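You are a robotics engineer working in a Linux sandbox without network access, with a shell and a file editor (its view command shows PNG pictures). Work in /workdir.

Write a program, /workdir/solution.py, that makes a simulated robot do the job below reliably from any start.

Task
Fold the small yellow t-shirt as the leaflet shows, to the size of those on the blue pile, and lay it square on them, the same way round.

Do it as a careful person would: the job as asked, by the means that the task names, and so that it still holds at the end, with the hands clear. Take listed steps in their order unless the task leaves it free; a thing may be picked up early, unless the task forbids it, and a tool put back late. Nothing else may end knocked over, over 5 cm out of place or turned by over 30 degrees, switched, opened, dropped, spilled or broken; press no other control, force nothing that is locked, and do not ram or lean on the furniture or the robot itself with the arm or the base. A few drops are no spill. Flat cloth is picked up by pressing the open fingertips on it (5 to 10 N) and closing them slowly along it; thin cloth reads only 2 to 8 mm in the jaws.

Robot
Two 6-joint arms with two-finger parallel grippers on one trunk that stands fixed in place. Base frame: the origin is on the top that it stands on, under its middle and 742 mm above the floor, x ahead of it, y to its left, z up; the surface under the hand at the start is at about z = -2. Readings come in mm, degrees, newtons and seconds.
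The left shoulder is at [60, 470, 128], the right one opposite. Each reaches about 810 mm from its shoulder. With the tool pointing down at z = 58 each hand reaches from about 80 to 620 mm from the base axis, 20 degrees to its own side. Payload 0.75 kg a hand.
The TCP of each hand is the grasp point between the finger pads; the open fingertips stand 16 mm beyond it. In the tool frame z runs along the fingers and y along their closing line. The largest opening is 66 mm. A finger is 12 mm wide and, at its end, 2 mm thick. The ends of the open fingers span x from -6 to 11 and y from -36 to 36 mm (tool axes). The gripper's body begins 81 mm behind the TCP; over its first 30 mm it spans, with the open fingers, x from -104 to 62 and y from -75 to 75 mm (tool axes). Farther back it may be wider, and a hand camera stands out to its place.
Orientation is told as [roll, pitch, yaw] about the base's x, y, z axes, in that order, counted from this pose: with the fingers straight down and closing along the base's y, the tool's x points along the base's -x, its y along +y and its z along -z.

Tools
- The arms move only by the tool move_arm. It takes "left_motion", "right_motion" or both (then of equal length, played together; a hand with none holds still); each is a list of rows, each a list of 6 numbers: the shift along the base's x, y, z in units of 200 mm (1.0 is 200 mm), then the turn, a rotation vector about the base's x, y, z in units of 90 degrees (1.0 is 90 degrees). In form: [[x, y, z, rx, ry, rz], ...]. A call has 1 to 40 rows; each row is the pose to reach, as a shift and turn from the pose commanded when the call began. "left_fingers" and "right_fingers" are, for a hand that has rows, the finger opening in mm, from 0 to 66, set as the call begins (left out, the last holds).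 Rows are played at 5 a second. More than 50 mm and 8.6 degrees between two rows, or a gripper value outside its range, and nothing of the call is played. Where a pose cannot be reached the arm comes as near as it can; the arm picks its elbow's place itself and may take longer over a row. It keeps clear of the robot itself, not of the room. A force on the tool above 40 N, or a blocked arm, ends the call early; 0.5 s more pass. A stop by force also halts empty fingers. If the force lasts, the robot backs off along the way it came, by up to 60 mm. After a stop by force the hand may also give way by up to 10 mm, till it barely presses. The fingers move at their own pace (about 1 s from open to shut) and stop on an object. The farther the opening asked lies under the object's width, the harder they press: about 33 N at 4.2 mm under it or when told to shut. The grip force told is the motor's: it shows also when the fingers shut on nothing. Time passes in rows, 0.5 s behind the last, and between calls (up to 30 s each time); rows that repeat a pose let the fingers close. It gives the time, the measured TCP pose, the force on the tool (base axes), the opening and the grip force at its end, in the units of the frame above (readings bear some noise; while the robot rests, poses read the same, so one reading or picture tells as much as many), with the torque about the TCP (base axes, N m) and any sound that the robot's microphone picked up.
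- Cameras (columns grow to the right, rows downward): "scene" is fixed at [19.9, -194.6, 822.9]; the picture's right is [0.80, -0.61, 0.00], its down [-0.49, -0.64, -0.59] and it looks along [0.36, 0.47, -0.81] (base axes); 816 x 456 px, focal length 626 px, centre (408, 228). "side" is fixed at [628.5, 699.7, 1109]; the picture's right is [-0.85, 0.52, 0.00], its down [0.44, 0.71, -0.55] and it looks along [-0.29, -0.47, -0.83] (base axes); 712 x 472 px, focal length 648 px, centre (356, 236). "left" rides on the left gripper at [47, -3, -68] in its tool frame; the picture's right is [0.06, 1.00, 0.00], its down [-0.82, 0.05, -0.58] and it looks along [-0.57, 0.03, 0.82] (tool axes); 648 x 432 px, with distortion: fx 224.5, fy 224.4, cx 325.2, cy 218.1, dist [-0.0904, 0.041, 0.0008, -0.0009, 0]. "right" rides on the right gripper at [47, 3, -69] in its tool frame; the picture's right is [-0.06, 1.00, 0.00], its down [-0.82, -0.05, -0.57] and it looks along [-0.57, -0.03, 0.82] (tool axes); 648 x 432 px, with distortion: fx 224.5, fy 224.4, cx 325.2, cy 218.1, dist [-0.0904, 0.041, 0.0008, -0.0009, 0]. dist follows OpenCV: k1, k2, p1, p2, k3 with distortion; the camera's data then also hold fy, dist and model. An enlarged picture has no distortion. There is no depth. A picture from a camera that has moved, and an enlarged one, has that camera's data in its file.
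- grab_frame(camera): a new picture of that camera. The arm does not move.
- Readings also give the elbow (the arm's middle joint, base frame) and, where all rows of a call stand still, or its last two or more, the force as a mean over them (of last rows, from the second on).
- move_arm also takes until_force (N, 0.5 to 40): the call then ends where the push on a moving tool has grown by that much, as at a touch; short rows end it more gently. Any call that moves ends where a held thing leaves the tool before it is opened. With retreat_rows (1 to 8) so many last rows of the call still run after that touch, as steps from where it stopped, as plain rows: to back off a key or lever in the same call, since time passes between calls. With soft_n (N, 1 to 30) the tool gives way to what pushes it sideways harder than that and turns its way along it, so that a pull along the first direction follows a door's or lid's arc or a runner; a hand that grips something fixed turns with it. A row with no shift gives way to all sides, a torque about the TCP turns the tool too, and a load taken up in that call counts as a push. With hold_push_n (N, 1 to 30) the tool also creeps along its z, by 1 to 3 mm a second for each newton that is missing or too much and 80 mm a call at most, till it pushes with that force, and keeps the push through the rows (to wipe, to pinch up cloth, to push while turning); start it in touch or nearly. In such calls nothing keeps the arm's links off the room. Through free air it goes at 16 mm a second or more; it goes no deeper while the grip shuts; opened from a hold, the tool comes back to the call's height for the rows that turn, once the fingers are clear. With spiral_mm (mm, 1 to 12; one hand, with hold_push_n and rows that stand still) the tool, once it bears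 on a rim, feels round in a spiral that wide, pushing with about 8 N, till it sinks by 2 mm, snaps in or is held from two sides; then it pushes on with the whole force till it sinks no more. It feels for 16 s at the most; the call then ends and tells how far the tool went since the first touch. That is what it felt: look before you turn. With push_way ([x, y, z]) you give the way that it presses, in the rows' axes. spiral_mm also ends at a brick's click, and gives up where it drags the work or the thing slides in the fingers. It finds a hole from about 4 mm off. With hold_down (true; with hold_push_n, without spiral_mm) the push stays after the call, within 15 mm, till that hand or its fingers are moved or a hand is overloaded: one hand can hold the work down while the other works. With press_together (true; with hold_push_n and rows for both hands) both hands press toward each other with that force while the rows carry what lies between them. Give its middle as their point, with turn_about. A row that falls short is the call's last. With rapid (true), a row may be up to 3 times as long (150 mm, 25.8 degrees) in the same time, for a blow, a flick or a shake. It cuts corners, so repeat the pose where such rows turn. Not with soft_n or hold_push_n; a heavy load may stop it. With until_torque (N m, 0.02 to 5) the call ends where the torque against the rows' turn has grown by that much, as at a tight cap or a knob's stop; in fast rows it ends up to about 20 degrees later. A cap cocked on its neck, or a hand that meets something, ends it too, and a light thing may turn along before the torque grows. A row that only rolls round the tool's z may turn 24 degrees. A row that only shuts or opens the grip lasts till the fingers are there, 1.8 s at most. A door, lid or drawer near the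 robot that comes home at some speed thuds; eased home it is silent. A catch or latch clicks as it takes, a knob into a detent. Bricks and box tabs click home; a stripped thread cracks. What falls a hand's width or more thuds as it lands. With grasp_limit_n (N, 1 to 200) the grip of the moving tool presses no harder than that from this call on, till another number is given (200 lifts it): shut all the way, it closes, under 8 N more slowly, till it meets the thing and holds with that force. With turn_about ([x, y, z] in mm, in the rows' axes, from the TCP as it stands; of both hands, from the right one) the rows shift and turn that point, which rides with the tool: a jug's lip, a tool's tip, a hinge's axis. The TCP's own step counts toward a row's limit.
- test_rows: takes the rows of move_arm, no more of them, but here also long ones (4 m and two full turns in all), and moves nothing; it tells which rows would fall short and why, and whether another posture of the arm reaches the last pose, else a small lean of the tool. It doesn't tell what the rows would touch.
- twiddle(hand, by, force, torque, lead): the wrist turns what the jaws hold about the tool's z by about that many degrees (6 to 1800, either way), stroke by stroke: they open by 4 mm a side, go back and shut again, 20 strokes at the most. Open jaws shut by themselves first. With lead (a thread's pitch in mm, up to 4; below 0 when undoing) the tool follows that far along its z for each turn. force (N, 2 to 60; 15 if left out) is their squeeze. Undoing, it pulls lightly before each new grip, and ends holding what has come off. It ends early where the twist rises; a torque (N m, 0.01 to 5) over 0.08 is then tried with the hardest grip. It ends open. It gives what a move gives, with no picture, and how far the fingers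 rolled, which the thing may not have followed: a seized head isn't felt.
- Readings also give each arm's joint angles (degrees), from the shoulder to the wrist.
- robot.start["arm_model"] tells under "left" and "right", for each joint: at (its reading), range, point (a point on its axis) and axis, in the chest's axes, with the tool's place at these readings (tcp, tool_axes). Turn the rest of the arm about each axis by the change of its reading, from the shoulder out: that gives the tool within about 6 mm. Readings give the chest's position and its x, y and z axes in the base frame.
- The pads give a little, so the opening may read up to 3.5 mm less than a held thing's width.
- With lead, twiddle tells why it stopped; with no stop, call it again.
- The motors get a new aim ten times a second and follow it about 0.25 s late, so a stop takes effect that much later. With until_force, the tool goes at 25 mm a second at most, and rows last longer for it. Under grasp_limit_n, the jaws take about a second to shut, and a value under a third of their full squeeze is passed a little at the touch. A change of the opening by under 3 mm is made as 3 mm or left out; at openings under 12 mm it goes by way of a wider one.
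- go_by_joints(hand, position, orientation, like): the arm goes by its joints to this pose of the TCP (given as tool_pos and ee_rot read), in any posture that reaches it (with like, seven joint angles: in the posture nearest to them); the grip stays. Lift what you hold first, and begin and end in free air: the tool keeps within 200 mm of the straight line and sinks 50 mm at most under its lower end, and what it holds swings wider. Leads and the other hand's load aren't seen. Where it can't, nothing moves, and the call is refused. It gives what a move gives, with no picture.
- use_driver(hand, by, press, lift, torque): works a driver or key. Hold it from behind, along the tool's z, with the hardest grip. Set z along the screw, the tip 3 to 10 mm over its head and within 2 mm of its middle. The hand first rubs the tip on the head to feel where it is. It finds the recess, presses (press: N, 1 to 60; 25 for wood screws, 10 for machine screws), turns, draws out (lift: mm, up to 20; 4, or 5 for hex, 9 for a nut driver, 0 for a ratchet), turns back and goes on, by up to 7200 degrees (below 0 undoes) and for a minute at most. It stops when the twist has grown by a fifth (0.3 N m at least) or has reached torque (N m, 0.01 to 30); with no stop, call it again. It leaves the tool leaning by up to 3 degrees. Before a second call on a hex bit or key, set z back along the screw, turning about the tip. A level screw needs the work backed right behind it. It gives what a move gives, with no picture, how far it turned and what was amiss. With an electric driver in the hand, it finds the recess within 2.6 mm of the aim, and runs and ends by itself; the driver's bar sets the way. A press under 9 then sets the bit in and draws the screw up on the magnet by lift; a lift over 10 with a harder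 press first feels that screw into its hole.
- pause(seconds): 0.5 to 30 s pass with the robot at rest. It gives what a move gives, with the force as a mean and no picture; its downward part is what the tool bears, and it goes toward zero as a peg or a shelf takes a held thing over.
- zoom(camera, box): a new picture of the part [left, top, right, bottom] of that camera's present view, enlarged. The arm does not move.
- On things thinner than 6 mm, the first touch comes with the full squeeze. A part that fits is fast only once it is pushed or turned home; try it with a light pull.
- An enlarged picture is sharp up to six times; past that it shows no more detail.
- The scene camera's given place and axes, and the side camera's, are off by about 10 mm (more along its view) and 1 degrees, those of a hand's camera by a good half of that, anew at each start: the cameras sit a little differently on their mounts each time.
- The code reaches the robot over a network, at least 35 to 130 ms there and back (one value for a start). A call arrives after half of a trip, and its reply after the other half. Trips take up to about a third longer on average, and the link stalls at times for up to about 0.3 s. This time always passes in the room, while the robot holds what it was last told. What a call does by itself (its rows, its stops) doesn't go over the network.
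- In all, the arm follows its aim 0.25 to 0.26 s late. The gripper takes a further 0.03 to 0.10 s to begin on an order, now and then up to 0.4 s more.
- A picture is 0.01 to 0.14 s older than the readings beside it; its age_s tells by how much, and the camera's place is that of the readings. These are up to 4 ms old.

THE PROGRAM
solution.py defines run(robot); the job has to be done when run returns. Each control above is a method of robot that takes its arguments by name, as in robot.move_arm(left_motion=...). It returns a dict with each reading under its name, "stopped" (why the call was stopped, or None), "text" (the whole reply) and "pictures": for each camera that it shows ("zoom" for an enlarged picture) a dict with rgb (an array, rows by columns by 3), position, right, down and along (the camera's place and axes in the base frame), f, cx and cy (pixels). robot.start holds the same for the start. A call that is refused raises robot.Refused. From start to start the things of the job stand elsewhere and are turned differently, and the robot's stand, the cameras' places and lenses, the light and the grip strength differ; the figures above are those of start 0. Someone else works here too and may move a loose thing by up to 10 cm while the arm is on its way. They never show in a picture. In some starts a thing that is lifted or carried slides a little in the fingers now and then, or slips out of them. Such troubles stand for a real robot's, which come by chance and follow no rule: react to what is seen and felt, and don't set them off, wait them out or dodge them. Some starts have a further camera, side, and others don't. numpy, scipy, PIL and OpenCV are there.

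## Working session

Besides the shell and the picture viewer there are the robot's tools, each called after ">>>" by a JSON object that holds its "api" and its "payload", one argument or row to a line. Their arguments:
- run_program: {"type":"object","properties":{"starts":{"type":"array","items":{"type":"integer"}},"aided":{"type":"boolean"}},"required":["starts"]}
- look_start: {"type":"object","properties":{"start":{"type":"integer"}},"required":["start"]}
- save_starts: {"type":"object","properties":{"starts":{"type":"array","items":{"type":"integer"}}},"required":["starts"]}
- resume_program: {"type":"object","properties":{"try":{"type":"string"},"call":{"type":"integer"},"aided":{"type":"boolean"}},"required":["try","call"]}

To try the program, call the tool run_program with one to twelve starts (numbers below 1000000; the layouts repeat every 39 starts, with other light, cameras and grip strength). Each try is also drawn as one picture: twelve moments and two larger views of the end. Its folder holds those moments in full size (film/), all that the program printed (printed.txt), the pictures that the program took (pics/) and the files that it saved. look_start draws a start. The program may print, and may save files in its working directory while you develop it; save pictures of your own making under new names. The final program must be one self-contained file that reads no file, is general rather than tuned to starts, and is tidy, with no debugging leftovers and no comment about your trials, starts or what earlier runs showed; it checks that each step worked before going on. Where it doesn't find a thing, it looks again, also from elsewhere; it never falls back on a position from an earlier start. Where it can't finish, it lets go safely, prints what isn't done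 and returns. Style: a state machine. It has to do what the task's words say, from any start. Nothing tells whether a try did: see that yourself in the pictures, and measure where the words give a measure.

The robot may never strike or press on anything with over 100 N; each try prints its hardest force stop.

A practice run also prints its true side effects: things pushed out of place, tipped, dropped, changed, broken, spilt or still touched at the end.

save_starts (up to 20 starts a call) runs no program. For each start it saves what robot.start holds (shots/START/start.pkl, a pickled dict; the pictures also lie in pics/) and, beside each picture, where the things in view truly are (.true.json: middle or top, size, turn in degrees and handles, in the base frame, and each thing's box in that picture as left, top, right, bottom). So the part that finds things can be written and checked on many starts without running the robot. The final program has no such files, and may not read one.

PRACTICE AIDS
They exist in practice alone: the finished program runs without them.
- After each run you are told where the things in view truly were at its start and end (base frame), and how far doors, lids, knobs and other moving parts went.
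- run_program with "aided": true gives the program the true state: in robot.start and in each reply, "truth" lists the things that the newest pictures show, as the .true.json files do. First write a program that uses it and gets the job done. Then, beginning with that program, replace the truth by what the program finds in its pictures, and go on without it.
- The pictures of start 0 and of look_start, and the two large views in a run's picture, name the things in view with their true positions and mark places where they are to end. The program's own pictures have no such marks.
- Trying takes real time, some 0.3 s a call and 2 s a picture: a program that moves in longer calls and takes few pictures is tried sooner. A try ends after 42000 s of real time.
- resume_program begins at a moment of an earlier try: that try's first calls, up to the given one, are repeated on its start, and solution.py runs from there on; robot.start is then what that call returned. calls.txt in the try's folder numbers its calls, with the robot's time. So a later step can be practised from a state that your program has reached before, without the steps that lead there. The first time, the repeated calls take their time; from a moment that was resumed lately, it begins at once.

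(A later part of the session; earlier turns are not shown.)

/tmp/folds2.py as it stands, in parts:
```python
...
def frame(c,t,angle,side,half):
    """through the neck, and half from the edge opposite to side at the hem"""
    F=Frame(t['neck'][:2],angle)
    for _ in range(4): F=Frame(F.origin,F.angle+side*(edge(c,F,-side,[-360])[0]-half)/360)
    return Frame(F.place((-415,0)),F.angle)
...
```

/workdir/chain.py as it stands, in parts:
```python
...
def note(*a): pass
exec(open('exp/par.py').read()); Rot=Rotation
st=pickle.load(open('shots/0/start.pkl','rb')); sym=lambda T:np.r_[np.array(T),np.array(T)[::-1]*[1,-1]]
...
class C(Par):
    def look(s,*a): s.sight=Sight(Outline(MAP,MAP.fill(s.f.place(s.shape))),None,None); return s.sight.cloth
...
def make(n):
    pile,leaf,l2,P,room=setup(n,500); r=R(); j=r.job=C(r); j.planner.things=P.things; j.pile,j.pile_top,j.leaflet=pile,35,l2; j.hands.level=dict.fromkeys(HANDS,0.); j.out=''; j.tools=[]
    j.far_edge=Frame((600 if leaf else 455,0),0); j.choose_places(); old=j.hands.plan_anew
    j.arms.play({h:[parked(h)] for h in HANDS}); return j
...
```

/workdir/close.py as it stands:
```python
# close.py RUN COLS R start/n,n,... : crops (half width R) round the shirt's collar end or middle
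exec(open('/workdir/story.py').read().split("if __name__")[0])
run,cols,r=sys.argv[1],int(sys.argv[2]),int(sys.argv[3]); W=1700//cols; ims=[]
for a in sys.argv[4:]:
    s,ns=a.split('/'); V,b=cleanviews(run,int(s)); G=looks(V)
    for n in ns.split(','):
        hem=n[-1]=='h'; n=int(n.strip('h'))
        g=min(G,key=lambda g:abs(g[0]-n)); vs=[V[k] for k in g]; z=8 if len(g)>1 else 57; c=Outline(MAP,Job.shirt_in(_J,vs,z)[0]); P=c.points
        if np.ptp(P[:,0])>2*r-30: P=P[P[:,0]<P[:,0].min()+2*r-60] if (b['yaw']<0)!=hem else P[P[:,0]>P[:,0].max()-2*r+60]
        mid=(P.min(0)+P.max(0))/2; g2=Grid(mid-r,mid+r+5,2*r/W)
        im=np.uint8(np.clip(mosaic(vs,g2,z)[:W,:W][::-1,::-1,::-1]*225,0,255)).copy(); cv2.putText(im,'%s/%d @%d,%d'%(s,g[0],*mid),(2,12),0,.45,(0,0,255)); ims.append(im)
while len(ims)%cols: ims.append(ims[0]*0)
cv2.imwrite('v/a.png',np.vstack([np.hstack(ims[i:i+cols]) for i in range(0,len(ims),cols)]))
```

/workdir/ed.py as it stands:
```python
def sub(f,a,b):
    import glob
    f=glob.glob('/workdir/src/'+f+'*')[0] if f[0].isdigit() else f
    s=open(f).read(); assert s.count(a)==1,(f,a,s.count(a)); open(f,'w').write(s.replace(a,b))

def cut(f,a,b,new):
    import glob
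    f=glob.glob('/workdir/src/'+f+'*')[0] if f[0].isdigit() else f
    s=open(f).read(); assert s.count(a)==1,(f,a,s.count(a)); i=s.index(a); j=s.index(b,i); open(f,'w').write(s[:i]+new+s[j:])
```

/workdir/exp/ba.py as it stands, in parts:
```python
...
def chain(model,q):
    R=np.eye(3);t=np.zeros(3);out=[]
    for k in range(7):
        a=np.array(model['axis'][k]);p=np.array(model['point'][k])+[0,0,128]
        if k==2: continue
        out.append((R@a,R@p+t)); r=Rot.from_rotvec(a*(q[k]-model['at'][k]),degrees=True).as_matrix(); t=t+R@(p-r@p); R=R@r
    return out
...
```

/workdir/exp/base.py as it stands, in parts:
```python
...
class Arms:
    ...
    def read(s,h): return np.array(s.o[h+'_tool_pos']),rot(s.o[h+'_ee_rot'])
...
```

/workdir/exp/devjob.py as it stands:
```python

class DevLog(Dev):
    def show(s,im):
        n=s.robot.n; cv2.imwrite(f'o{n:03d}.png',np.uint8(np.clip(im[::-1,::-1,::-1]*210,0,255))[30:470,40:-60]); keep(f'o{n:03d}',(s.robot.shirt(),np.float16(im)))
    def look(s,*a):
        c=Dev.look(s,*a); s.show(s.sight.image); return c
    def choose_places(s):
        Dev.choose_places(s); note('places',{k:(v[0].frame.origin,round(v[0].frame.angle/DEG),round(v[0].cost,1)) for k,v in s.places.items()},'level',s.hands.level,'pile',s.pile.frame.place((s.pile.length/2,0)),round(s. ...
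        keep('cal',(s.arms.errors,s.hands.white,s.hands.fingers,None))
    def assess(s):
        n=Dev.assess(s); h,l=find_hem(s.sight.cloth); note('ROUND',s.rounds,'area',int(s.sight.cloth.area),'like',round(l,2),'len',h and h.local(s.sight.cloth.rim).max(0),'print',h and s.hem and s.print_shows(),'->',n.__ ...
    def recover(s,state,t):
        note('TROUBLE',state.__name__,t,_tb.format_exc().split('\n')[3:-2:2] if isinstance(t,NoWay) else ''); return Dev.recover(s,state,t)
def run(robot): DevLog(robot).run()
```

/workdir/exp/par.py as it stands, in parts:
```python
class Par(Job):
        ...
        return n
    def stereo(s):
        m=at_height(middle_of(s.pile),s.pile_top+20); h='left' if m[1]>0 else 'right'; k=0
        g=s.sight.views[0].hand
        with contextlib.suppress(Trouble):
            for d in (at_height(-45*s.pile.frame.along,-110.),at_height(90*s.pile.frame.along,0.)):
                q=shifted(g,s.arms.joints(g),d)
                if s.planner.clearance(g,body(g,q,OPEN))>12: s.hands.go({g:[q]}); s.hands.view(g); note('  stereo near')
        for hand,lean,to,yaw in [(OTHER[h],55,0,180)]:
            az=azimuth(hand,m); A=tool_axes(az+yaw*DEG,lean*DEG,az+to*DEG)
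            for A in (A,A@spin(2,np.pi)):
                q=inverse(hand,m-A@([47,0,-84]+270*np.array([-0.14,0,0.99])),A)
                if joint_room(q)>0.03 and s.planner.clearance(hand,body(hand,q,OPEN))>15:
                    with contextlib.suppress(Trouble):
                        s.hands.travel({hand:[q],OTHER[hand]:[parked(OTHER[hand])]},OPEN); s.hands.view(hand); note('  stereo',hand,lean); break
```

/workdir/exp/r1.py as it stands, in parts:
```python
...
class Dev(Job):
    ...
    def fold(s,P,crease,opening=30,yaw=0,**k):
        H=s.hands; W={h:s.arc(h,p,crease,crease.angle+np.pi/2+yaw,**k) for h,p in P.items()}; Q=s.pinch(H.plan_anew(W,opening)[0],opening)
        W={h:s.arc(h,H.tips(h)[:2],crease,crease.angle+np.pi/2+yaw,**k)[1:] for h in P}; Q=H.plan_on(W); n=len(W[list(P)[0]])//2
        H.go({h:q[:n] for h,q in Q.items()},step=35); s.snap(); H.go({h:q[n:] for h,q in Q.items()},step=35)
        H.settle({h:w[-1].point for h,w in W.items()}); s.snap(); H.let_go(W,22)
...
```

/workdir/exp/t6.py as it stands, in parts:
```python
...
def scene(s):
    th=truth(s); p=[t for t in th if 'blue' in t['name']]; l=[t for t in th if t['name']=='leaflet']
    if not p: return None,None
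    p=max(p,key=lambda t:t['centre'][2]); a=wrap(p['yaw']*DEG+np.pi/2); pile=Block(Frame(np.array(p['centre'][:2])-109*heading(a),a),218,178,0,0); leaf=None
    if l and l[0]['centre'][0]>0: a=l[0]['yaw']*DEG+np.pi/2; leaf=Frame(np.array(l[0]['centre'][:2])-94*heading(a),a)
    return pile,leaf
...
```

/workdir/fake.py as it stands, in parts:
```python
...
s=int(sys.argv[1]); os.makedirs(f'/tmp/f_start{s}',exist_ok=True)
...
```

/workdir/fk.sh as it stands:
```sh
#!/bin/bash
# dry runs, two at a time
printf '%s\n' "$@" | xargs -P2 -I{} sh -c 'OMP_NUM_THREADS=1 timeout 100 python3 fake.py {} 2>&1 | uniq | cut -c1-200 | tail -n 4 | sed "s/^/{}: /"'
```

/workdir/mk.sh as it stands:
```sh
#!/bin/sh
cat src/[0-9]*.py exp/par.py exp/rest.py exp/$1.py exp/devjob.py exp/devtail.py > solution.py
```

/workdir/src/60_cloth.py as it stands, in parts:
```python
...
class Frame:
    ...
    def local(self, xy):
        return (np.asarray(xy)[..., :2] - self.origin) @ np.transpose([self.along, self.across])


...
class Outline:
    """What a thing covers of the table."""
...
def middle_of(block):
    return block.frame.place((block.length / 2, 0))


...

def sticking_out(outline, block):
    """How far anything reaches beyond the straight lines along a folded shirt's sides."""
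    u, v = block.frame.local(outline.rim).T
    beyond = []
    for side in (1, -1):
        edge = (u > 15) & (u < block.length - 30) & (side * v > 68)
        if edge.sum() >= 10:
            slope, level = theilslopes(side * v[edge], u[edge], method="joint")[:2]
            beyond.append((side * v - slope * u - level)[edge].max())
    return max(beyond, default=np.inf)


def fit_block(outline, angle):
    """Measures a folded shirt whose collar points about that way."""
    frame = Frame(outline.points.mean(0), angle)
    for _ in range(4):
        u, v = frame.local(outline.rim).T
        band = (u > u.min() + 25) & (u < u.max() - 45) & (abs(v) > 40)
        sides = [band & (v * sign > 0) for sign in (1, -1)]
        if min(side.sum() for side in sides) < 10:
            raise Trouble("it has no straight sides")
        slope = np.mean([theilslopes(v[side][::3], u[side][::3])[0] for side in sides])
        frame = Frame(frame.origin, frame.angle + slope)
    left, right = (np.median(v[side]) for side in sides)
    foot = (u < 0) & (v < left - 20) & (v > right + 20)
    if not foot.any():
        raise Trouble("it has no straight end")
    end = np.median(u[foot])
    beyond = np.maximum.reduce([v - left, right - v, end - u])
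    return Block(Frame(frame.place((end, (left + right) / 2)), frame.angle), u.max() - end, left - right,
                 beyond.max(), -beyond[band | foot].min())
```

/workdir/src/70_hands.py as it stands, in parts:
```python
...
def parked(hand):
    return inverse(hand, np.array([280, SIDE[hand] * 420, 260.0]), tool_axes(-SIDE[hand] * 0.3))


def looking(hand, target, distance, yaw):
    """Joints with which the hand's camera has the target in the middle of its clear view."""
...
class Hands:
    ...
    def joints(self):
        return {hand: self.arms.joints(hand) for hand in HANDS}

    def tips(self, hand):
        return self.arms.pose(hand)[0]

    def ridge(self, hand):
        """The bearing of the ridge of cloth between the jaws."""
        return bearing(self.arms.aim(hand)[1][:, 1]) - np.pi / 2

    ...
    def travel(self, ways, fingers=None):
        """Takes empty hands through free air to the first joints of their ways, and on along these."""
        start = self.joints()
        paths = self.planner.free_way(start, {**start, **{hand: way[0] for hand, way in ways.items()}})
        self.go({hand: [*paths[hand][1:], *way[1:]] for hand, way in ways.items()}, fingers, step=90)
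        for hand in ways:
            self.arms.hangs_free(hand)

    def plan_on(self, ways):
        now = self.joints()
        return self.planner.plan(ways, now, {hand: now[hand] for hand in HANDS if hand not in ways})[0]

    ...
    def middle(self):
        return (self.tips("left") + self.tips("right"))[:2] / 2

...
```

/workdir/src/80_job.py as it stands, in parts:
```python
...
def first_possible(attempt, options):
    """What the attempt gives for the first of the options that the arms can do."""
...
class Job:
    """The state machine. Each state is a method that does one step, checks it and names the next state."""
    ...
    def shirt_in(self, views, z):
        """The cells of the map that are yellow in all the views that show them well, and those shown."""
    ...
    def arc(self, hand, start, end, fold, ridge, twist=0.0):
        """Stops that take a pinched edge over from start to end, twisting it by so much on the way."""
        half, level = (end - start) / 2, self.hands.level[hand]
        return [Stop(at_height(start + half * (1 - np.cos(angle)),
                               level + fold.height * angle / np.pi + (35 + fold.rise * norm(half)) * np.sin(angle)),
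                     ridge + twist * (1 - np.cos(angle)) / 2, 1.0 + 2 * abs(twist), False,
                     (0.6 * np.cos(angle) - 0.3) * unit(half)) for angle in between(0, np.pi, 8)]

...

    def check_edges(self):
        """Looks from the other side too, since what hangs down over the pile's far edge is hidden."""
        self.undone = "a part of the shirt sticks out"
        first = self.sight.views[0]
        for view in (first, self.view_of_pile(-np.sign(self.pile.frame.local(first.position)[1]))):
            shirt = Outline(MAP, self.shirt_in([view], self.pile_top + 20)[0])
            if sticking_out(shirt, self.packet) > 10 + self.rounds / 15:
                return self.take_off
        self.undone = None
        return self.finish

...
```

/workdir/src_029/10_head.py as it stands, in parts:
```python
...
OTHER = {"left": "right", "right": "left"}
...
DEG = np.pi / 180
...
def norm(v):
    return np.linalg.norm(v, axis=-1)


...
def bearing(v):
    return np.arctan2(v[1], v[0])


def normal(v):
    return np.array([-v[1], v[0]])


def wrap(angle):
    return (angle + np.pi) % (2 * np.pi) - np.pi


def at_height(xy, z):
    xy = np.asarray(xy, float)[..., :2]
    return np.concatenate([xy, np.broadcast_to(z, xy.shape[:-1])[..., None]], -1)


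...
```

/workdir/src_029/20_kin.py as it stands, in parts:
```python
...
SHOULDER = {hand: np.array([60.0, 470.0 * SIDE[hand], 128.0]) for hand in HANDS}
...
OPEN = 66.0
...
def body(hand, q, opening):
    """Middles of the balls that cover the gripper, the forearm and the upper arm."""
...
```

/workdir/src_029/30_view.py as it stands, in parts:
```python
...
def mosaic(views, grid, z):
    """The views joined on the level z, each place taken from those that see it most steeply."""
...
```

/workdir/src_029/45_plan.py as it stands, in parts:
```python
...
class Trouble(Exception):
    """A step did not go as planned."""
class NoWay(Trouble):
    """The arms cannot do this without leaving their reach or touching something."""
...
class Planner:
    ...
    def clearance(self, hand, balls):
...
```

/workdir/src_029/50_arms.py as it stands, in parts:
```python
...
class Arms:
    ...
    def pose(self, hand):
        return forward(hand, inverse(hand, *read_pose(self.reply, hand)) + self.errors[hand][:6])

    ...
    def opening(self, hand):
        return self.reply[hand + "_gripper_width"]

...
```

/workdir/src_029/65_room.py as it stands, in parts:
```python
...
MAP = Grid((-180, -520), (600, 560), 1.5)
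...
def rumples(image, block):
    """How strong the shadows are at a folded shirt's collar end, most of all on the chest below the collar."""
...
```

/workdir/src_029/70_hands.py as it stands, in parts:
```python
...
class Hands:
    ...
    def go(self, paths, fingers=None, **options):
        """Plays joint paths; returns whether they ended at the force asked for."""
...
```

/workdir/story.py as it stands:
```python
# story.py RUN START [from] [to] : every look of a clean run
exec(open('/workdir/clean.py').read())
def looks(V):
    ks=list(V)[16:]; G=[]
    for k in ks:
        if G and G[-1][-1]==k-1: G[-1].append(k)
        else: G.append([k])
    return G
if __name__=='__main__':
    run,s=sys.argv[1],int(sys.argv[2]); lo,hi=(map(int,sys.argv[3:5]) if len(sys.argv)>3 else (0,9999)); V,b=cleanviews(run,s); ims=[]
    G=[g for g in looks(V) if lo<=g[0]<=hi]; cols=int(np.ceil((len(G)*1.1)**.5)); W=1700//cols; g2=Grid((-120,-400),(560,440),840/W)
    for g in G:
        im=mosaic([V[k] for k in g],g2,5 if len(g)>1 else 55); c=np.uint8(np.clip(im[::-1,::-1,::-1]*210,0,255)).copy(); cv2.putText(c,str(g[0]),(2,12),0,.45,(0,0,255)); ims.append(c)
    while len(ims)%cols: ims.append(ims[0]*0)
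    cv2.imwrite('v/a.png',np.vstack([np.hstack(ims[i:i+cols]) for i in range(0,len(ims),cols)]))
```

```bash
cd /workdir && cat > /tmp/e5.py <<'EOF'
from ed import sub, cut
sub('80','it is laid in with its end turned toward the hem.','it is swung round to lie lengthwise, and simply let go.')
cut('80','''        arcs, askew = {}, [''','''        hands.go(hands.plan_on(arcs)''','''        skews = {hand: wrap(2 * (hands.ridge(hand) - bearing(normal(way)))) / 2 for hand in moves}
        arcs, askew = {}, [hand for hand in moves if moves[hand].sleeve and abs(skews[hand]) > 40 * DEG]
        for hand, move in moves.items():
            miss, skew = hands.tips(hand)[:2] - move.start, skews[hand] * (hand in askew)
            reach, thickness = norm(move.start - SHOULDER[hand][:2]), min(self.arms.opening(hand), 5)
            sooner = 30 if skew else move.sleeve * (0.09 * (reach - 450) + 9 * (thickness - 3))
            end = move.end + miss - (2 * (miss @ way) + sooner) * way + 22 * skew * normal(way)
            arcs[hand] = self.arc(hand, move.start + miss, end, fold._replace(height=26) if skew else fold,
                                  hands.ridge(hand), -skew)
''')
EOF
PYTHONPATH=. python3 /tmp/e5.py; python3 close.py 029 6 190 1647/127h,149h,167h,189h,213,276,442h,459h,472h,494h,507h,532,885h,901h,915h,934h,944h,968,1097h,1114h,1128h,1146h,1159h,1185
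```

```text
(no output)
```

View /workdir/v/a.png

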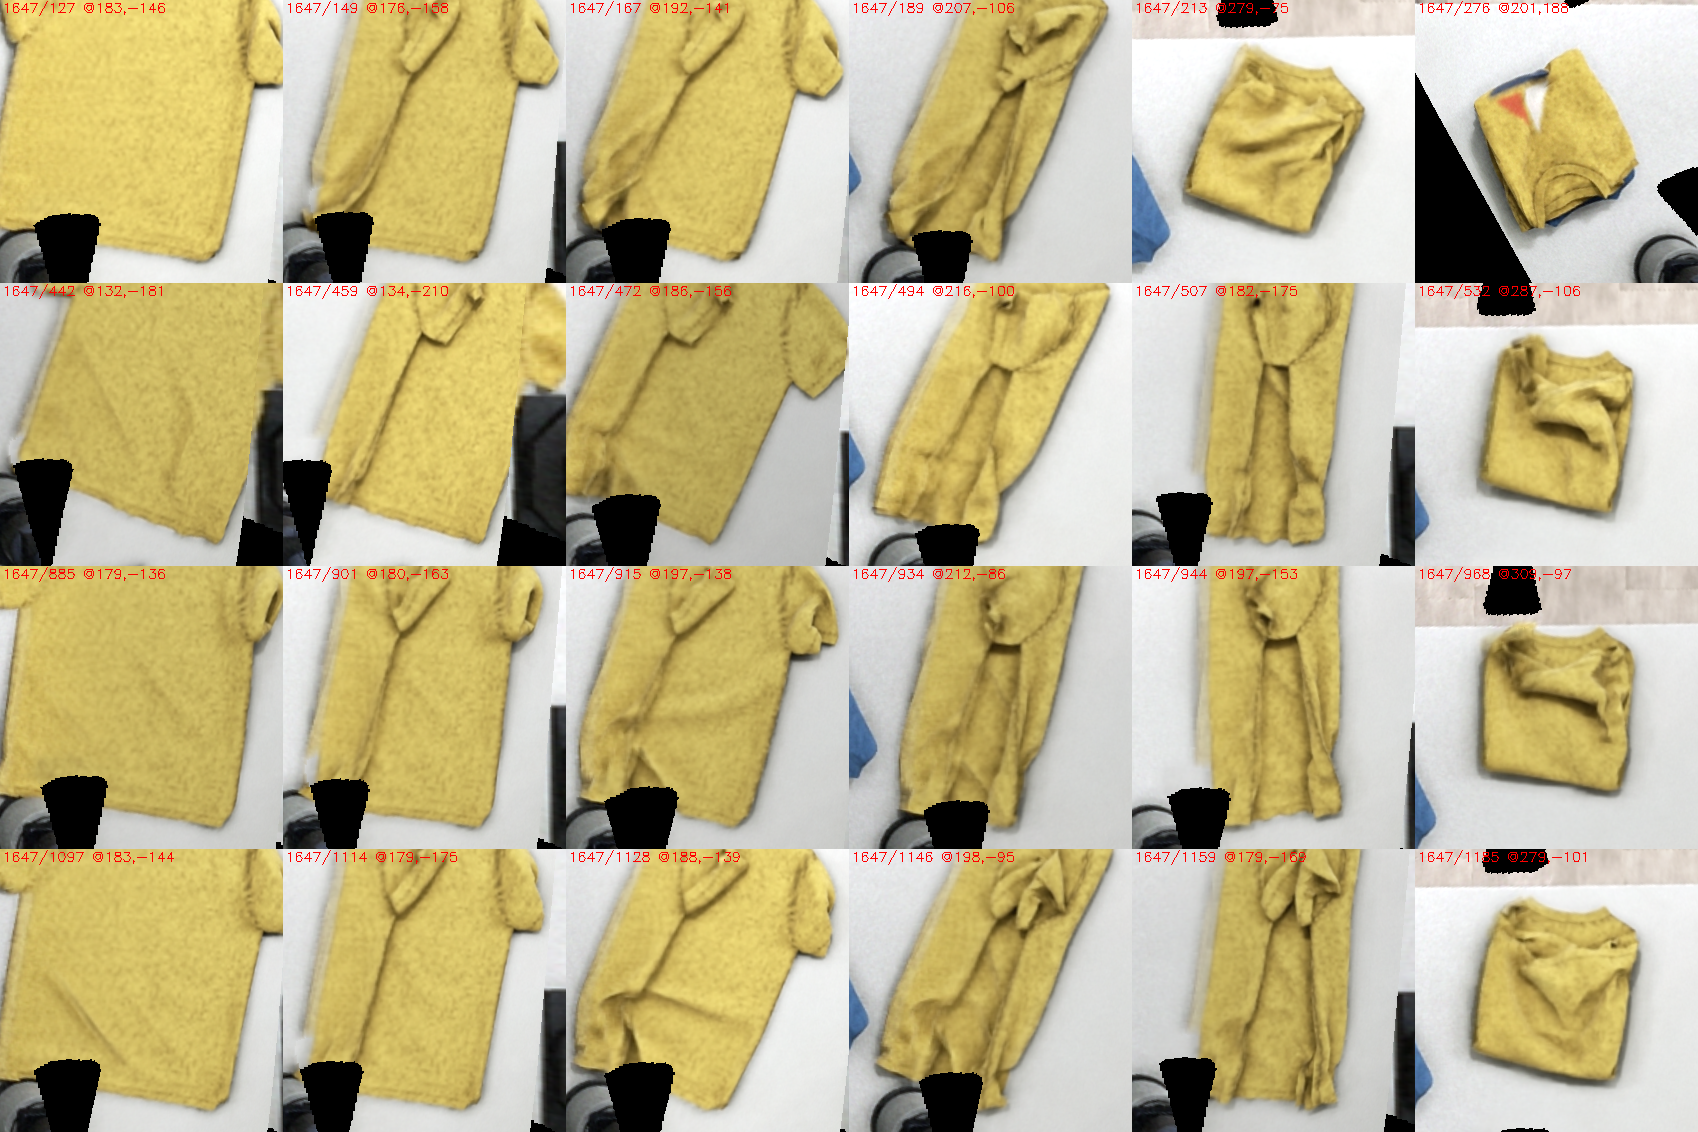

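```bash
cd /workdir && python3 - <<'EOF'
from ed import sub
sub('exp/par.py','    def stereo(s):','''    def check_edges(s):
        n=Job.check_edges(s); vs=[s.sight.views[0],s.lastv]
        note('BLOCK edges',[(round(sticking_out(Outline(MAP,s.shirt_in([v],s.pile_top+20)[0]),s.packet)),v.hand,int(s.pile.frame.local(v.position)[1])) for v in vs],'rumple %.3f'%rumples(s.sight.image,s.packet),n.__name__); s.show(mosaic(vs[1:],MAP,s.pile_top+20)); return n
    def view_of_pile(s,*a):
        s.lastv=Job.view_of_pile(s,*a); return s.lastv
    def stereo(s):''')
EOF
cat > exp/e16.py <<'EOF'
class Dev(Par):
    CAP=300
    def assess(s):
        if s.arms.reply['time']>s.CAP: s.look(); return s.finish
        return Par.assess(s)
    def take_off(s): return None
    def finish(s): return None
EOF
cat > /tmp/q27.py <<'EOF'
import sys; sys.argv=sys.argv[:1]
exec(open('/workdir/chain.py').read())
for n in range(39):
    if scene(n)[0] is None: continue
    j=make(n); j.hands.view=lambda h:(h,j.arms.pose(h)[0]+j.arms.pose(h)[1]@CAMERA)
    a=j.view_of_pile(); b=j.view_of_pile(-np.sign(j.pile.frame.local(a[1])[1])); print(n,b[0][0],int(j.pile.frame.local(b[1])[1]),end='; ')
EOF
python3 /tmp/q27.py; ./mk.sh e16; cp -r src src_030; ./fk.sh 1 2
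```

```text
0 r 50; 2: Not done: the shirt is not folded neatly
2: 2 2 time 209
1: Not done: the shirt is not folded neatly
1: Not done: the leaflet is not back in its place
1: 1 1 time 223Traceback (most recent call last):
  File "/tmp/q27.py", line 6, in <module>
    a=j.view_of_pile(); b=j.view_of_pile(-np.sign(j.pile.frame.local(a[1])[1])); print(n,b[0][0],int(j.pile.frame.local(b[1])[1]),end='; ')
                          ~~~~~~~~~~~~~~^^^^^^^^^^^^^^^^^^^^^^^^^^^^^^^^^^^^^^^
  File "<string>", line 35, in view_of_pile
  File "/workdir/src/80_job.py", line 178, in view_of_pile
    return first_possible(view, itertools.product((nearer, OTHER[nearer]), (400, 360, 320), (1, -1, 0, 2)))
  File "/workdir/src/80_job.py", line 35, in first_possible
    raise NoWay("the arms can do it in none of the ways")
x.NoWay: the arms can do it in none of the ways
```

```bash
cd /workdir && cp src_029/70_hands.py src/ && cat > /tmp/e6.py <<'EOF'
from ed import sub, cut
cut('80','    def view_of_pile(','    def feel_table','''    def view_of_pile(self, side=0):
        """A picture from above the pile, or from above its edge on this side."""
        target = at_height(middle_of(self.pile) + 100 * side * self.pile.frame.across, self.pile_top)
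        nearer = "left" if self.pile.frame.origin[1] > 0 else "right"

        def view(option):
            hand, distance, quarters = option
            posture = looking(hand, target, distance, self.pile.frame.angle + quarters * np.pi / 2)
            if self.planner.clearance(hand, body(hand, posture, OPEN)) < 15:
                raise NoWay("no room for the camera")
            self.hands.travel({hand: [posture], OTHER[hand]: [parked(OTHER[hand])]}, OPEN)
            return self.hands.view(hand)

        turns = (0, 2) if side else (1, -1, 0, 2)
        return first_possible(view, itertools.product((nearer, OTHER[nearer]), (400, 360, 320), turns))

''')
EOF
PYTHONPATH=. python3 /tmp/e6.py; sed -i 's/int(j.pile.frame.local(b\[1\])\[1\]),end/int(j.pile.frame.local(b[1])[1]),int(b[1][2]),end/' /tmp/q27.py; python3 /tmp/q27.py
```

```text
Traceback (most recent call last):
  File "/tmp/q27.py", line 6, in <module>
    a=j.view_of_pile(); b=j.view_of_pile(-np.sign(j.pile.frame.local(a[1])[1])); print(n,b[0][0],int(j.pile.frame.local(b[1])[1]),int(b[1][2]),end='; ')
  File "<string>", line 35, in view_of_pile
  File "/workdir/src/80_job.py", line 177, in view_of_pile
    return first_possible(view, itertools.product((nearer, OTHER[nearer]), (400, 360, 320), turns))
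  File "/workdir/src/80_job.py", line 32, in first_possible
    return attempt(option)
  File "/workdir/src/80_job.py", line 174, in view
    return self.hands.view(hand)
           ~~~~~~~~~~~~~~~^^^^^^
  File "/tmp/q27.py", line 5, in <lambda>
    j=make(n); j.hands.view=lambda h:(h,j.arms.pose(h)[0]+j.arms.pose(h)[1]@CAMERA)
                                                                            ^^^^^^
NameError: name 'CAMERA' is not defined
```

```bash
cd /workdir && sed -i 's/@CAMERA/@[47,0,-84]/' /tmp/q27.py; python3 /tmp/q27.py
```

```text
0 r 42 422; 1 r -12 342; 2 l 81 431; 3 r 39 414; 4 r 80 429; 5 r 80 431; 6 r 81 429; 7 r 79 429; 8 r 52 420; 9 l 58 428; 10 r 100 431; 11 r 99 430; 12 r 79 429; 13 r 62 426; 14 r 99 430; 15 r 38 425; 16 l 100 430; 17 l -6 332; 18 r 99 431; 19 r 81 429; 20 r 100 431; 21 r 81 429; 22 r 99 430; 23 r 99 431; 25 r 99 431; 26 r 80 429; 27 r 66 425; 28 r 79 430; 29 l 79 431; 30 r 79 429; 31 r 59 427; 32 r 79 430; 33 r 100 431; 34 l 42 429; 35 r 79 430; 36 r 99 431; 37 l 84 432; 38 r 84 428; 
```

```bash
cd /workdir && cat > /tmp/q28.py <<'EOF'
import sys; sys.argv=sys.argv[:1]
exec(open('/workdir/chain.py').read())
for n in (1,17,23):
    j=make(n); j.hands.view=lambda h:(h,j.arms.pose(h)[0]+j.arms.pose(h)[1]@[47,0,-84])
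    ot=j.hands.travel
    def tr(w,*a):
        try: ot(w,*a); print('  ok',{h:np.int_(q[0]/DEG) for h,q in w.items()},[np.int_(j.arms.joints(h)/DEG) for h in w])
        except Trouble as e: print('  FAIL',e,{h:np.int_(q[0]/DEG) for h,q in w.items()}); raise
    j.hands.travel=tr
    a=j.view_of_pile(); print(j.pile.frame.local(a[1])); b=j.view_of_pile(-np.sign(j.pile.frame.local(a[1])[1])); print(n,b)
EOF
python3 /tmp/q28.py
```

```text
  ok {'right': array([  76,   -2,   66,    0,  118, -107]), 'left': array([-12, -13,  93,   0,  99,   4])} [array([  76,   -2,   66,    0,  118, -107]), array([-12, -13,  93,   0,  99,   4])]
[170.7  19.9]
  ok {'right': array([ 66,  -4,  88,   0, 113,  62]), 'left': array([-12, -13,  93,   0,  99,   4])} [array([ 66,  -4,  88,   0, 113,  62]), array([-12, -13,  93,   0,  99,   4])]
1 ('right', array([ 108.7, -258.2,  342.7]))
  ok {'left': array([-78,  -6,  70,   0, 115, 101]), 'right': array([ 12, -13,  93,   0,  99,  -4])} [array([-78,  -6,  70,   0, 115, 101]), array([ 12, -13,  93,   0,  99,  -4])]
[53.  0.]
  ok {'left': array([-74,  -4,  88,   0, 113, 105]), 'right': array([ 12, -13,  93,   0,  99,  -4])} [array([-74,  -4,  88,   0, 113, 105]), array([ 12, -13,  93,   0,  99,  -4])]
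17 ('left', array([171.2, 243.7, 332.4]))
  ok {'right': array([ 80,  -5,  70,   0, 115,  99]), 'left': array([-12, -13,  93,   0,  99,   4])} [array([ 80,  -5,  70,   0, 115,  99]), array([-12, -13,  93,   0,  99,   4])]
[53. -0.]
  ok {'right': array([ 78,  13,  49,   0, 117,  97]), 'left': array([-12, -13,  93,   0,  99,   4])} [array([ 78,  13,  49,   0, 117,  97]), array([-12, -13,  93,   0,  99,   4])]
23 ('right', array([  85.6, -124.2,  431. ]))
```

```bash
cd /workdir && cat > /tmp/e7.py <<'EOF'
from ed import sub, cut
cut('60','def sticking_out','def fit_block','''def sticking_out(outline, block, side):
    """How far anything reaches beyond the straight line along this side of a folded shirt."""
    u, v = (block.frame.local(outline.rim) * [1, side]).T
    edge = (u > 15) & (u < block.length - 30) & (v > 62)
    if edge.sum() < 10:
        raise Trouble("the shirt's edge does not show")
    slope = theilslopes(v[edge], u[edge])[0]
    return (v - slope * u)[edge].max() - np.median((v - slope * u)[edge])


''')
cut('80','    def check_edges','        self.undone = None','''    def check_edges(self):
        """Looks down each side in turn, since what hangs over the pile's edge is hidden from above its middle."""
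        self.undone = "a part of the shirt sticks out"
        for side in (1, -1):
            shirt = Outline(MAP, self.shirt_in([self.view_of_pile(side)], self.pile_top + 15)[0])
            if sticking_out(shirt, self.packet, side) > 10 + self.rounds / 15:
                return self.take_off
''')
cut('exp/par.py','    def check_edges','    def stereo','''    def check_edges(s):
        s.lastv=[]; n=Job.check_edges(s)
        note('BLOCK edges',[(round(sticking_out(Outline(MAP,s.shirt_in([v],s.pile_top+15)[0]),s.packet,k)),v.hand[0],int(s.pile.frame.local(v.position)[1])) for v,k in zip(s.lastv,(1,-1))],'rumple %.3f'%rumples(s.sight.image,s.packet),n.__name__); return n
    lastv=[]
    def view_of_pile(s,*a):
        s.lastv.append(Job.view_of_pile(s,*a)); return s.lastv[-1]
''')
EOF
PYTHONPATH=. python3 /tmp/e7.py; cat > /tmp/q27.py <<'EOF'
import sys; sys.argv=sys.argv[:1]
exec(open('/workdir/chain.py').read())
for n in range(39):
    if scene(n)[0] is None: continue
    j=make(n); j.hands.view=lambda h:(h,j.arms.pose(h)[0]+j.arms.pose(h)[1]@[47,0,-84])
    print(n,*['%s%d/%d'%(b[0][0],j.pile.frame.local(b[1])[1],b[1][2]) for b in map(j.view_of_pile,(0,1,-1))],end='; '); j.finish()
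EOF
python3 /tmp/q27.py; ./mk.sh e16; rm -r src_030; cp -r src src_030
```

```text
0 r-74/427 r42/422 r-99/431; 1 r19/429 r100/431 r-12/342; 2 l-55/431 l81/431 l-100/431; 3 r-81/425 r39/414 r-109/427; 4 r-56/431 r80/429 r-52/391; 5 r-56/431 r80/431 r-56/382; 6 r-56/431 r81/429 r-100/431; 7 r-56/431 r79/429 r-50/390; 8 r-69/428 r52/420 r-100/431; 9 l-55/430 l58/428 l-62/389; 10 r-56/431 r100/431 r-32/379; 11 r-56/430 r99/430 r-99/431; 12 r-56/431 r79/429 r-51/390; 13 r-56/431 r62/426 r-100/431; 14 r-56/430 r99/430 r-27/381; 15 r-56/431 r38/425 r-100/431; 16 l-56/431 l100/430 l-93/388; 17 l0/431 l100/431 l-6/332; 18 r-56/431 r99/431 r-66/393; 19 r-56/431 r81/429 r-100/431; 20 r-56/431 r100/431 r-19/343; 21 r-56/431 r81/429 r-100/431; 22 r-56/431 r99/430 r-26/382; 23 r0/431 r99/431 r-5/333; 25 r-56/431 r99/431 r-38/389; 26 r-56/431 r80/429 r-69/392; 27 r-56/430 r66/425 r-100/431; 28 r-56/431 r79/430 r-26/384; 29 l-56/430 l79/431 l-66/387; 30 r-55/431 r79/429 r-47/389; 31 r-56/431 r59/427 r-100/431; 32 r-56/431 r79/430 r-44/387; 33 r-13/394 r100/431 r-3/338; 34 l-74/427 l42/429 l-99/431; 35 r-56/430 r79/430 r-46/389; 36 r-56/431 r99/431 r-62/392; 37 l-56/430 l84/432 l-99/431; 38 r-55/431 r84/428 r-100/431; 
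```

>>> {"api": "run_program", "payload": {
  "starts": [1685,1684,1677,1680,1708,1692,1682,1715,1690,1678,1699,1704],
  "aided": true
}}

```text
start 1685: the program ran to its end; ended at 305 s after 213 calls; force stops 0; side effects: none; picture: runs/031_start1685/film.png
truly, at the start (base frame, mm): small yellow t-shirt middle [208.0, 214.0, 18.0], its own corners (two of the hem, then the upper outer ends) [[154.0, 201.0, 0.0], [213.0, 219.0, -2.0], [228.0, 147.0, -2.0], [188.0, 335.0, -2.0]], the middle of its top edge [260.0, 239.0, -2.0], 22% lying open; leaflet middle [617.0, 196.0, 129.0], turned -97.0 degrees; folded blue t-shirt middle [280.0, -120.0, 28.0], turned -74.0 degrees; folded blue t-shirt middle [283.0, -122.0, 7.0], turned -77.0 degrees
truly, at the end (base frame, mm): small yellow t-shirt middle [321.0, 263.0, 12.0], its own corners (two of the hem, then the upper outer ends) [[387.0, 240.0, 16.0], [461.0, 366.0, 10.0], [278.0, 202.0, 3.0], [170.0, 167.0, -2.0]], the middle of its top edge [268.0, 126.0, -2.0], 35% lying open; folded blue t-shirt middle [280.0, -120.0, 28.0], turned -74.0 degrees
Not done: the shirt is not spread out

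start 1684: the program ran to its end; ended at 376 s after 276 calls; force stops 0; side effects: none; picture: runs/031_start1684/film.png
truly, at the start (base frame, mm): small yellow t-shirt middle [195.0, 42.0, 14.0], its own corners (two of the hem, then the upper outer ends) [[152.0, 7.0, -5.0], [197.0, 49.0, -6.0], [242.0, -10.0, -6.0], [124.0, 143.0, -6.0]], the middle of its top edge [230.0, 88.0, -6.0], 22% lying open; leaflet middle [447.0, 73.0, 125.0], turned -103.0 degrees; folded blue t-shirt middle [89.0, -189.0, 24.0], turned -77.0 degrees; folded blue t-shirt middle [92.0, -193.0, 3.0], turned -79.0 degrees
truly, at the end (base frame, mm): small yellow t-shirt middle [75.0, -196.0, 48.0], its own corners (two of the hem, then the upper outer ends) [[163.0, -137.0, 44.0], [164.0, -206.0, 54.0], [75.0, -147.0, 62.0], [68.0, -162.0, 43.0]], the middle of its top edge [166.0, -158.0, 51.0], 24% lying open; folded blue t-shirt middle [89.0, -189.0, 24.0], turned -77.0 degrees; folded blue t-shirt middle [92.0, -193.0, 3.0], turned -79.0 degrees
Not done: the shirt does not lie square on the pile
Not done: the leaflet is not back in its place

start 1677: the program ran to its end; ended at 320 s after 226 calls; force stops 0; side effects: none; picture: runs/031_start1677/film.png
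truly, at the start (base frame, mm): small yellow t-shirt middle [314.0, 142.0, 20.0], its own corners (two of the hem, then the upper outer ends) [[269.0, 108.0, 1.0], [317.0, 148.0, 0.0], [359.0, 88.0, -1.0], [247.0, 245.0, -1.0]], the middle of its top edge [351.0, 186.0, 0.0], 22% lying open; folded blue t-shirt middle [251.0, -131.0, 29.0], turned -92.0 degrees; leaflet middle [580.0, 76.0, 131.0], turned -99.0 degrees; folded blue t-shirt middle [249.0, -141.0, 8.0], turned -95.0 degrees
truly, at the end (base frame, mm): small yellow t-shirt middle [257.0, 237.0, 13.0], its own corners (two of the hem, then the upper outer ends) [[54.0, 128.0, 0.0], [230.0, 108.0, 15.0], [477.0, 353.0, -1.0], [141.0, 232.0, -1.0]], the middle of its top edge [367.0, 185.0, 0.0], 43% lying open; folded blue t-shirt middle [252.0, -131.0, 29.0], turned -93.0 degrees; folded blue t-shirt middle [249.0, -141.0, 8.0], turned -95.0 degrees
Not done: the shirt is not spread out

start 1680: the program ran to its end; ended at 343 s after 248 calls; force stops 0; side effects: none; picture: runs/031_start1680/film.png
truly, at the start (base frame, mm): small yellow t-shirt middle [255.0, 102.0, 18.0], its own corners (two of the hem, then the upper outer ends) [[204.0, 79.0, -1.0], [259.0, 108.0, -2.0], [288.0, 40.0, -3.0], [211.0, 217.0, -3.0]], the middle of its top edge [301.0, 137.0, -2.0], 22% lying open; folded blue t-shirt middle [317.0, -132.0, 27.0], turned -76.0 degrees; folded blue t-shirt middle [319.0, -136.0, 6.0], turned -79.0 degrees; leaflet middle [554.0, 215.0, 129.0], turned -97.0 degrees
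truly, at the end (base frame, mm): small yellow t-shirt middle [312.0, -128.0, 50.0], its own corners (two of the hem, then the upper outer ends) [[399.0, -69.0, 47.0], [409.0, -152.0, 46.0], [319.0, -112.0, 59.0], [279.0, -39.0, 46.0]], the middle of its top edge [415.0, -108.0, 46.0], 27% lying open; folded blue t-shirt middle [318.0, -133.0, 27.0], turned -77.0 degrees; folded blue t-shirt middle [320.0, -136.0, 6.0], turned -79.0 degrees; leaflet middle [610.0, 231.0, 129.0], turned -90.0 degrees
The shirt lies folded on the pile.
Not done: the leaflet is not back in its place

start 1708: the program ran to its end; ended at 332 s after 230 calls; force stops 1, the hardest at 44 N; side effects: none; picture: runs/031_start1708/film.png
truly, at the start (base frame, mm): small yellow t-shirt middle [190.0, 87.0, 19.0], its own corners (two of the hem, then the upper outer ends) [[142.0, 60.0, 0.0], [194.0, 93.0, -2.0], [228.0, 28.0, -2.0], [137.0, 198.0, -2.0]], the middle of its top edge [233.0, 126.0, -1.0], 22% lying open; folded blue t-shirt middle [171.0, -151.0, 28.0], turned -96.0 degrees; folded blue t-shirt middle [169.0, -165.0, 7.0], turned -98.0 degrees; leaflet middle [574.0, 99.0, 129.0], turned -97.0 degrees
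truly, at the end (base frame, mm): small yellow t-shirt middle [162.0, -152.0, 52.0], its own corners (two of the hem, then the upper outer ends) [[256.0, -114.0, 45.0], [265.0, -205.0, 47.0], [213.0, -194.0, 51.0], [162.0, -67.0, 52.0]], the middle of its top edge [263.0, -196.0, 51.0], 26% lying open; folded blue t-shirt middle [171.0, -151.0, 28.0], turned -96.0 degrees; folded blue t-shirt middle [169.0, -165.0, 7.0], turned -98.0 degrees
Not done: the shirt is not folded neatly

start 1692: the program ran to its end; ended at 337 s after 225 calls; force stops 0; side effects: none; picture: runs/031_start1692/film.png
truly, at the start (base frame, mm): small yellow t-shirt middle [247.0, 179.0, 18.0], its own corners (two of the hem, then the upper outer ends) [[199.0, 151.0, -1.0], [250.0, 186.0, -2.0], [286.0, 121.0, -3.0], [191.0, 289.0, -2.0]], the middle of its top edge [289.0, 219.0, -2.0], 22% lying open; folded blue t-shirt middle [268.0, -182.0, 27.0], turned -120.0 degrees; folded blue t-shirt middle [261.0, -184.0, 6.0], turned -123.0 degrees; leaflet middle [535.0, 255.0, 129.0], turned -90.0 degrees
truly, at the end (base frame, mm): small yellow t-shirt middle [269.0, -187.0, 50.0], its own corners (two of the hem, then the upper outer ends) [[379.0, -198.0, 47.0], [330.0, -282.0, 48.0], [299.0, -173.0, 62.0], [305.0, -125.0, 47.0]], the middle of its top edge [358.0, -233.0, 45.0], 27% lying open; folded blue t-shirt middle [269.0, -184.0, 27.0], turned -122.0 degrees; folded blue t-shirt middle [262.0, -185.0, 6.0], turned -125.0 degrees; leaflet middle [558.0, 239.0, 129.0], turned -95.0 degrees
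The shirt lies folded on the pile.
Not done: the leaflet is not back in its place

start 1682: the program ran to its end; ended at 345 s after 229 calls; force stops 0; side effects: none; picture: runs/031_start1682/film.png
truly, at the start (base frame, mm): small yellow t-shirt middle [162.0, 88.0, 19.0], its own corners (two of the hem, then the upper outer ends) [[106.0, 91.0, 0.0], [168.0, 91.0, -1.0], [162.0, 18.0, -2.0], [176.0, 210.0, -1.0]], the middle of its top edge [219.0, 98.0, -1.0], 22% lying open; leaflet middle [495.0, 136.0, 130.0], turned -103.0 degrees; folded blue t-shirt middle [-6.0, -202.0, 28.0], turned -102.0 degrees
truly, at the end (base frame, mm): small yellow t-shirt middle [-26.0, -203.0, 54.0], its own corners (two of the hem, then the upper outer ends) [[70.0, -176.0, 48.0], [49.0, -254.0, 50.0], [1.0, -240.0, 48.0], [-12.0, -173.0, 44.0]], the middle of its top edge [69.0, -226.0, 46.0], 25% lying open; folded blue t-shirt middle [-5.0, -205.0, 28.0], turned -104.0 degrees; folded blue t-shirt middle [-10.0, -218.0, 7.0], turned -107.0 degrees
Not done: the shirt does not lie square on the pile
Not done: the leaflet is not back in its place

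start 1715: the program ran to its end; ended at 306 s after 193 calls; force stops 0; side effects: none; picture: runs/031_start1715/film.png
truly, at the start (base frame, mm): small yellow t-shirt middle [178.0, 122.0, 18.0], its own corners (two of the hem, then the upper outer ends) [[134.0, 88.0, -1.0], [181.0, 128.0, -3.0], [224.0, 68.0, -3.0], [110.0, 224.0, -3.0]], the middle of its top edge [215.0, 166.0, -2.0], 22% lying open; leaflet middle [507.0, 116.0, 128.0], turned -98.0 degrees; folded blue t-shirt middle [190.0, -200.0, 27.0], turned -63.0 degrees; folded blue t-shirt middle [193.0, -211.0, 6.0], turned -65.0 degrees
truly, at the end (base frame, mm): small yellow t-shirt middle [180.0, -203.0, 51.0], its own corners (two of the hem, then the upper outer ends) [[259.0, -149.0, 47.0], [269.0, -174.0, 46.0], [223.0, -188.0, 44.0], [146.0, -177.0, 64.0]], the middle of its top edge [269.0, -147.0, 49.0], 24% lying open; folded blue t-shirt middle [190.0, -201.0, 27.0], turned -63.0 degrees; folded blue t-shirt middle [193.0, -211.0, 6.0], turned -65.0 degrees
The shirt lies folded on the pile.
Not done: the leaflet is not back in its place

start 1690: the program ran to its end; ended at 253 s after 162 calls; force stops 0; side effects: none; picture: runs/031_start1690/film.png
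truly, at the start (base frame, mm): small yellow t-shirt middle [206.0, 150.0, 12.0], its own corners (two of the hem, then the upper outer ends) [[157.0, 123.0, -7.0], [209.0, 156.0, -8.0], [243.0, 90.0, -9.0], [153.0, 261.0, -8.0]], the middle of its top edge [249.0, 188.0, -8.0], 22% lying open; folded blue t-shirt middle [250.0, -193.0, 21.0], turned -92.0 degrees; folded blue t-shirt middle [248.0, -203.0, 0.0], turned -95.0 degrees
truly, at the end (base frame, mm): small yellow t-shirt middle [237.0, -202.0, 46.0], its own corners (two of the hem, then the upper outer ends) [[351.0, -147.0, 40.0], [328.0, -209.0, 42.0], [270.0, -140.0, 48.0], [227.0, -163.0, 48.0]], the middle of its top edge [340.0, -200.0, 42.0], 25% lying open; folded blue t-shirt middle [250.0, -193.0, 21.0], turned -92.0 degrees; folded blue t-shirt middle [248.0, -203.0, 0.0], turned -95.0 degrees
Not done: the shirt is not folded neatly

start 1678: the program ran to its end; ended at 303 s after 189 calls; force stops 0; side effects: none; picture: runs/031_start1678/film.png
truly, at the start (base frame, mm): small yellow t-shirt middle [271.0, 56.0, 17.0], its own corners (two of the hem, then the upper outer ends) [[223.0, 28.0, -2.0], [275.0, 63.0, -4.0], [311.0, -2.0, -4.0], [215.0, 166.0, -4.0]], the middle of its top edge [313.0, 96.0, -3.0], 22% lying open; leaflet middle [564.0, -31.0, 127.0], turned -97.0 degrees; folded blue t-shirt middle [107.0, -246.0, 26.0], turned -86.0 degrees; folded blue t-shirt middle [106.0, -257.0, 5.0], turned -89.0 degrees
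truly, at the end (base frame, mm): small yellow t-shirt middle [94.0, -242.0, 50.0], its own corners (two of the hem, then the upper outer ends) [[203.0, -210.0, 56.0], [199.0, -281.0, 45.0], [115.0, -187.0, 53.0], [95.0, -217.0, 45.0]], the middle of its top edge [199.0, -235.0, 49.0], 26% lying open; folded blue t-shirt middle [107.0, -246.0, 26.0], turned -86.0 degrees; folded blue t-shirt middle [106.0, -257.0, 5.0], turned -89.0 degrees
The shirt lies folded on the pile.
Not done: the leaflet is not back in its place

start 1699: the program ran to its end; ended at 324 s after 226 calls; force stops 0; side effects: none; picture: runs/031_start1699/film.png
truly, at the start (base frame, mm): small yellow t-shirt middle [285.0, -15.0, 14.0], its own corners (two of the hem, then the upper outer ends) [[230.0, -24.0, -4.0], [291.0, -11.0, -6.0], [300.0, -84.0, -6.0], [273.0, 107.0, -6.0]], the middle of its top edge [339.0, 7.0, -5.0], 22% lying open; folded blue t-shirt middle [173.0, -243.0, 24.0], turned -121.0 degrees; leaflet middle [575.0, -11.0, 125.0], turned -114.0 degrees; folded blue t-shirt middle [166.0, -244.0, 3.0], turned -123.0 degrees
truly, at the end (base frame, mm): small yellow t-shirt middle [170.0, -249.0, 48.0], its own corners (two of the hem, then the upper outer ends) [[246.0, -260.0, 51.0], [251.0, -304.0, 50.0], [147.0, -278.0, 43.0], [202.0, -235.0, 45.0]], the middle of its top edge [248.0, -309.0, 54.0], 26% lying open; folded blue t-shirt middle [173.0, -243.0, 24.0], turned -121.0 degrees; folded blue t-shirt middle [166.0, -244.0, 3.0], turned -123.0 degrees
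Not done: the shirt is not folded neatly
Not done: the leaflet is not back in its place

start 1704: the program ran to its end; ended at 348 s after 225 calls; force stops 0; side effects: none; picture: runs/031_start1704/film.png
truly, at the start (base frame, mm): small yellow t-shirt middle [262.0, 16.0, 13.0], its own corners (two of the hem, then the upper outer ends) [[210.0, -5.0, -5.0], [266.0, 22.0, -7.0], [292.0, -47.0, -7.0], [222.0, 133.0, -7.0]], the middle of its top edge [309.0, 50.0, -7.0], 22% lying open; leaflet middle [517.0, 73.0, 124.0], turned -79.0 degrees; folded blue t-shirt middle [270.0, -179.0, 23.0], turned -80.0 degrees; folded blue t-shirt middle [272.0, -186.0, 2.0], turned -83.0 degrees
truly, at the end (base frame, mm): small yellow t-shirt middle [257.0, -182.0, 45.0], its own corners (two of the hem, then the upper outer ends) [[352.0, -127.0, 44.0], [365.0, -211.0, 47.0], [280.0, -217.0, 49.0], [228.0, -165.0, 38.0]], the middle of its top edge [360.0, -190.0, 40.0], 27% lying open; folded blue t-shirt middle [270.0, -180.0, 23.0], turned -80.0 degrees; folded blue t-shirt middle [272.0, -186.0, 2.0], turned -83.0 degrees
Not done: the shirt is not folded neatly
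Not done: the leaflet is not back in its place
```

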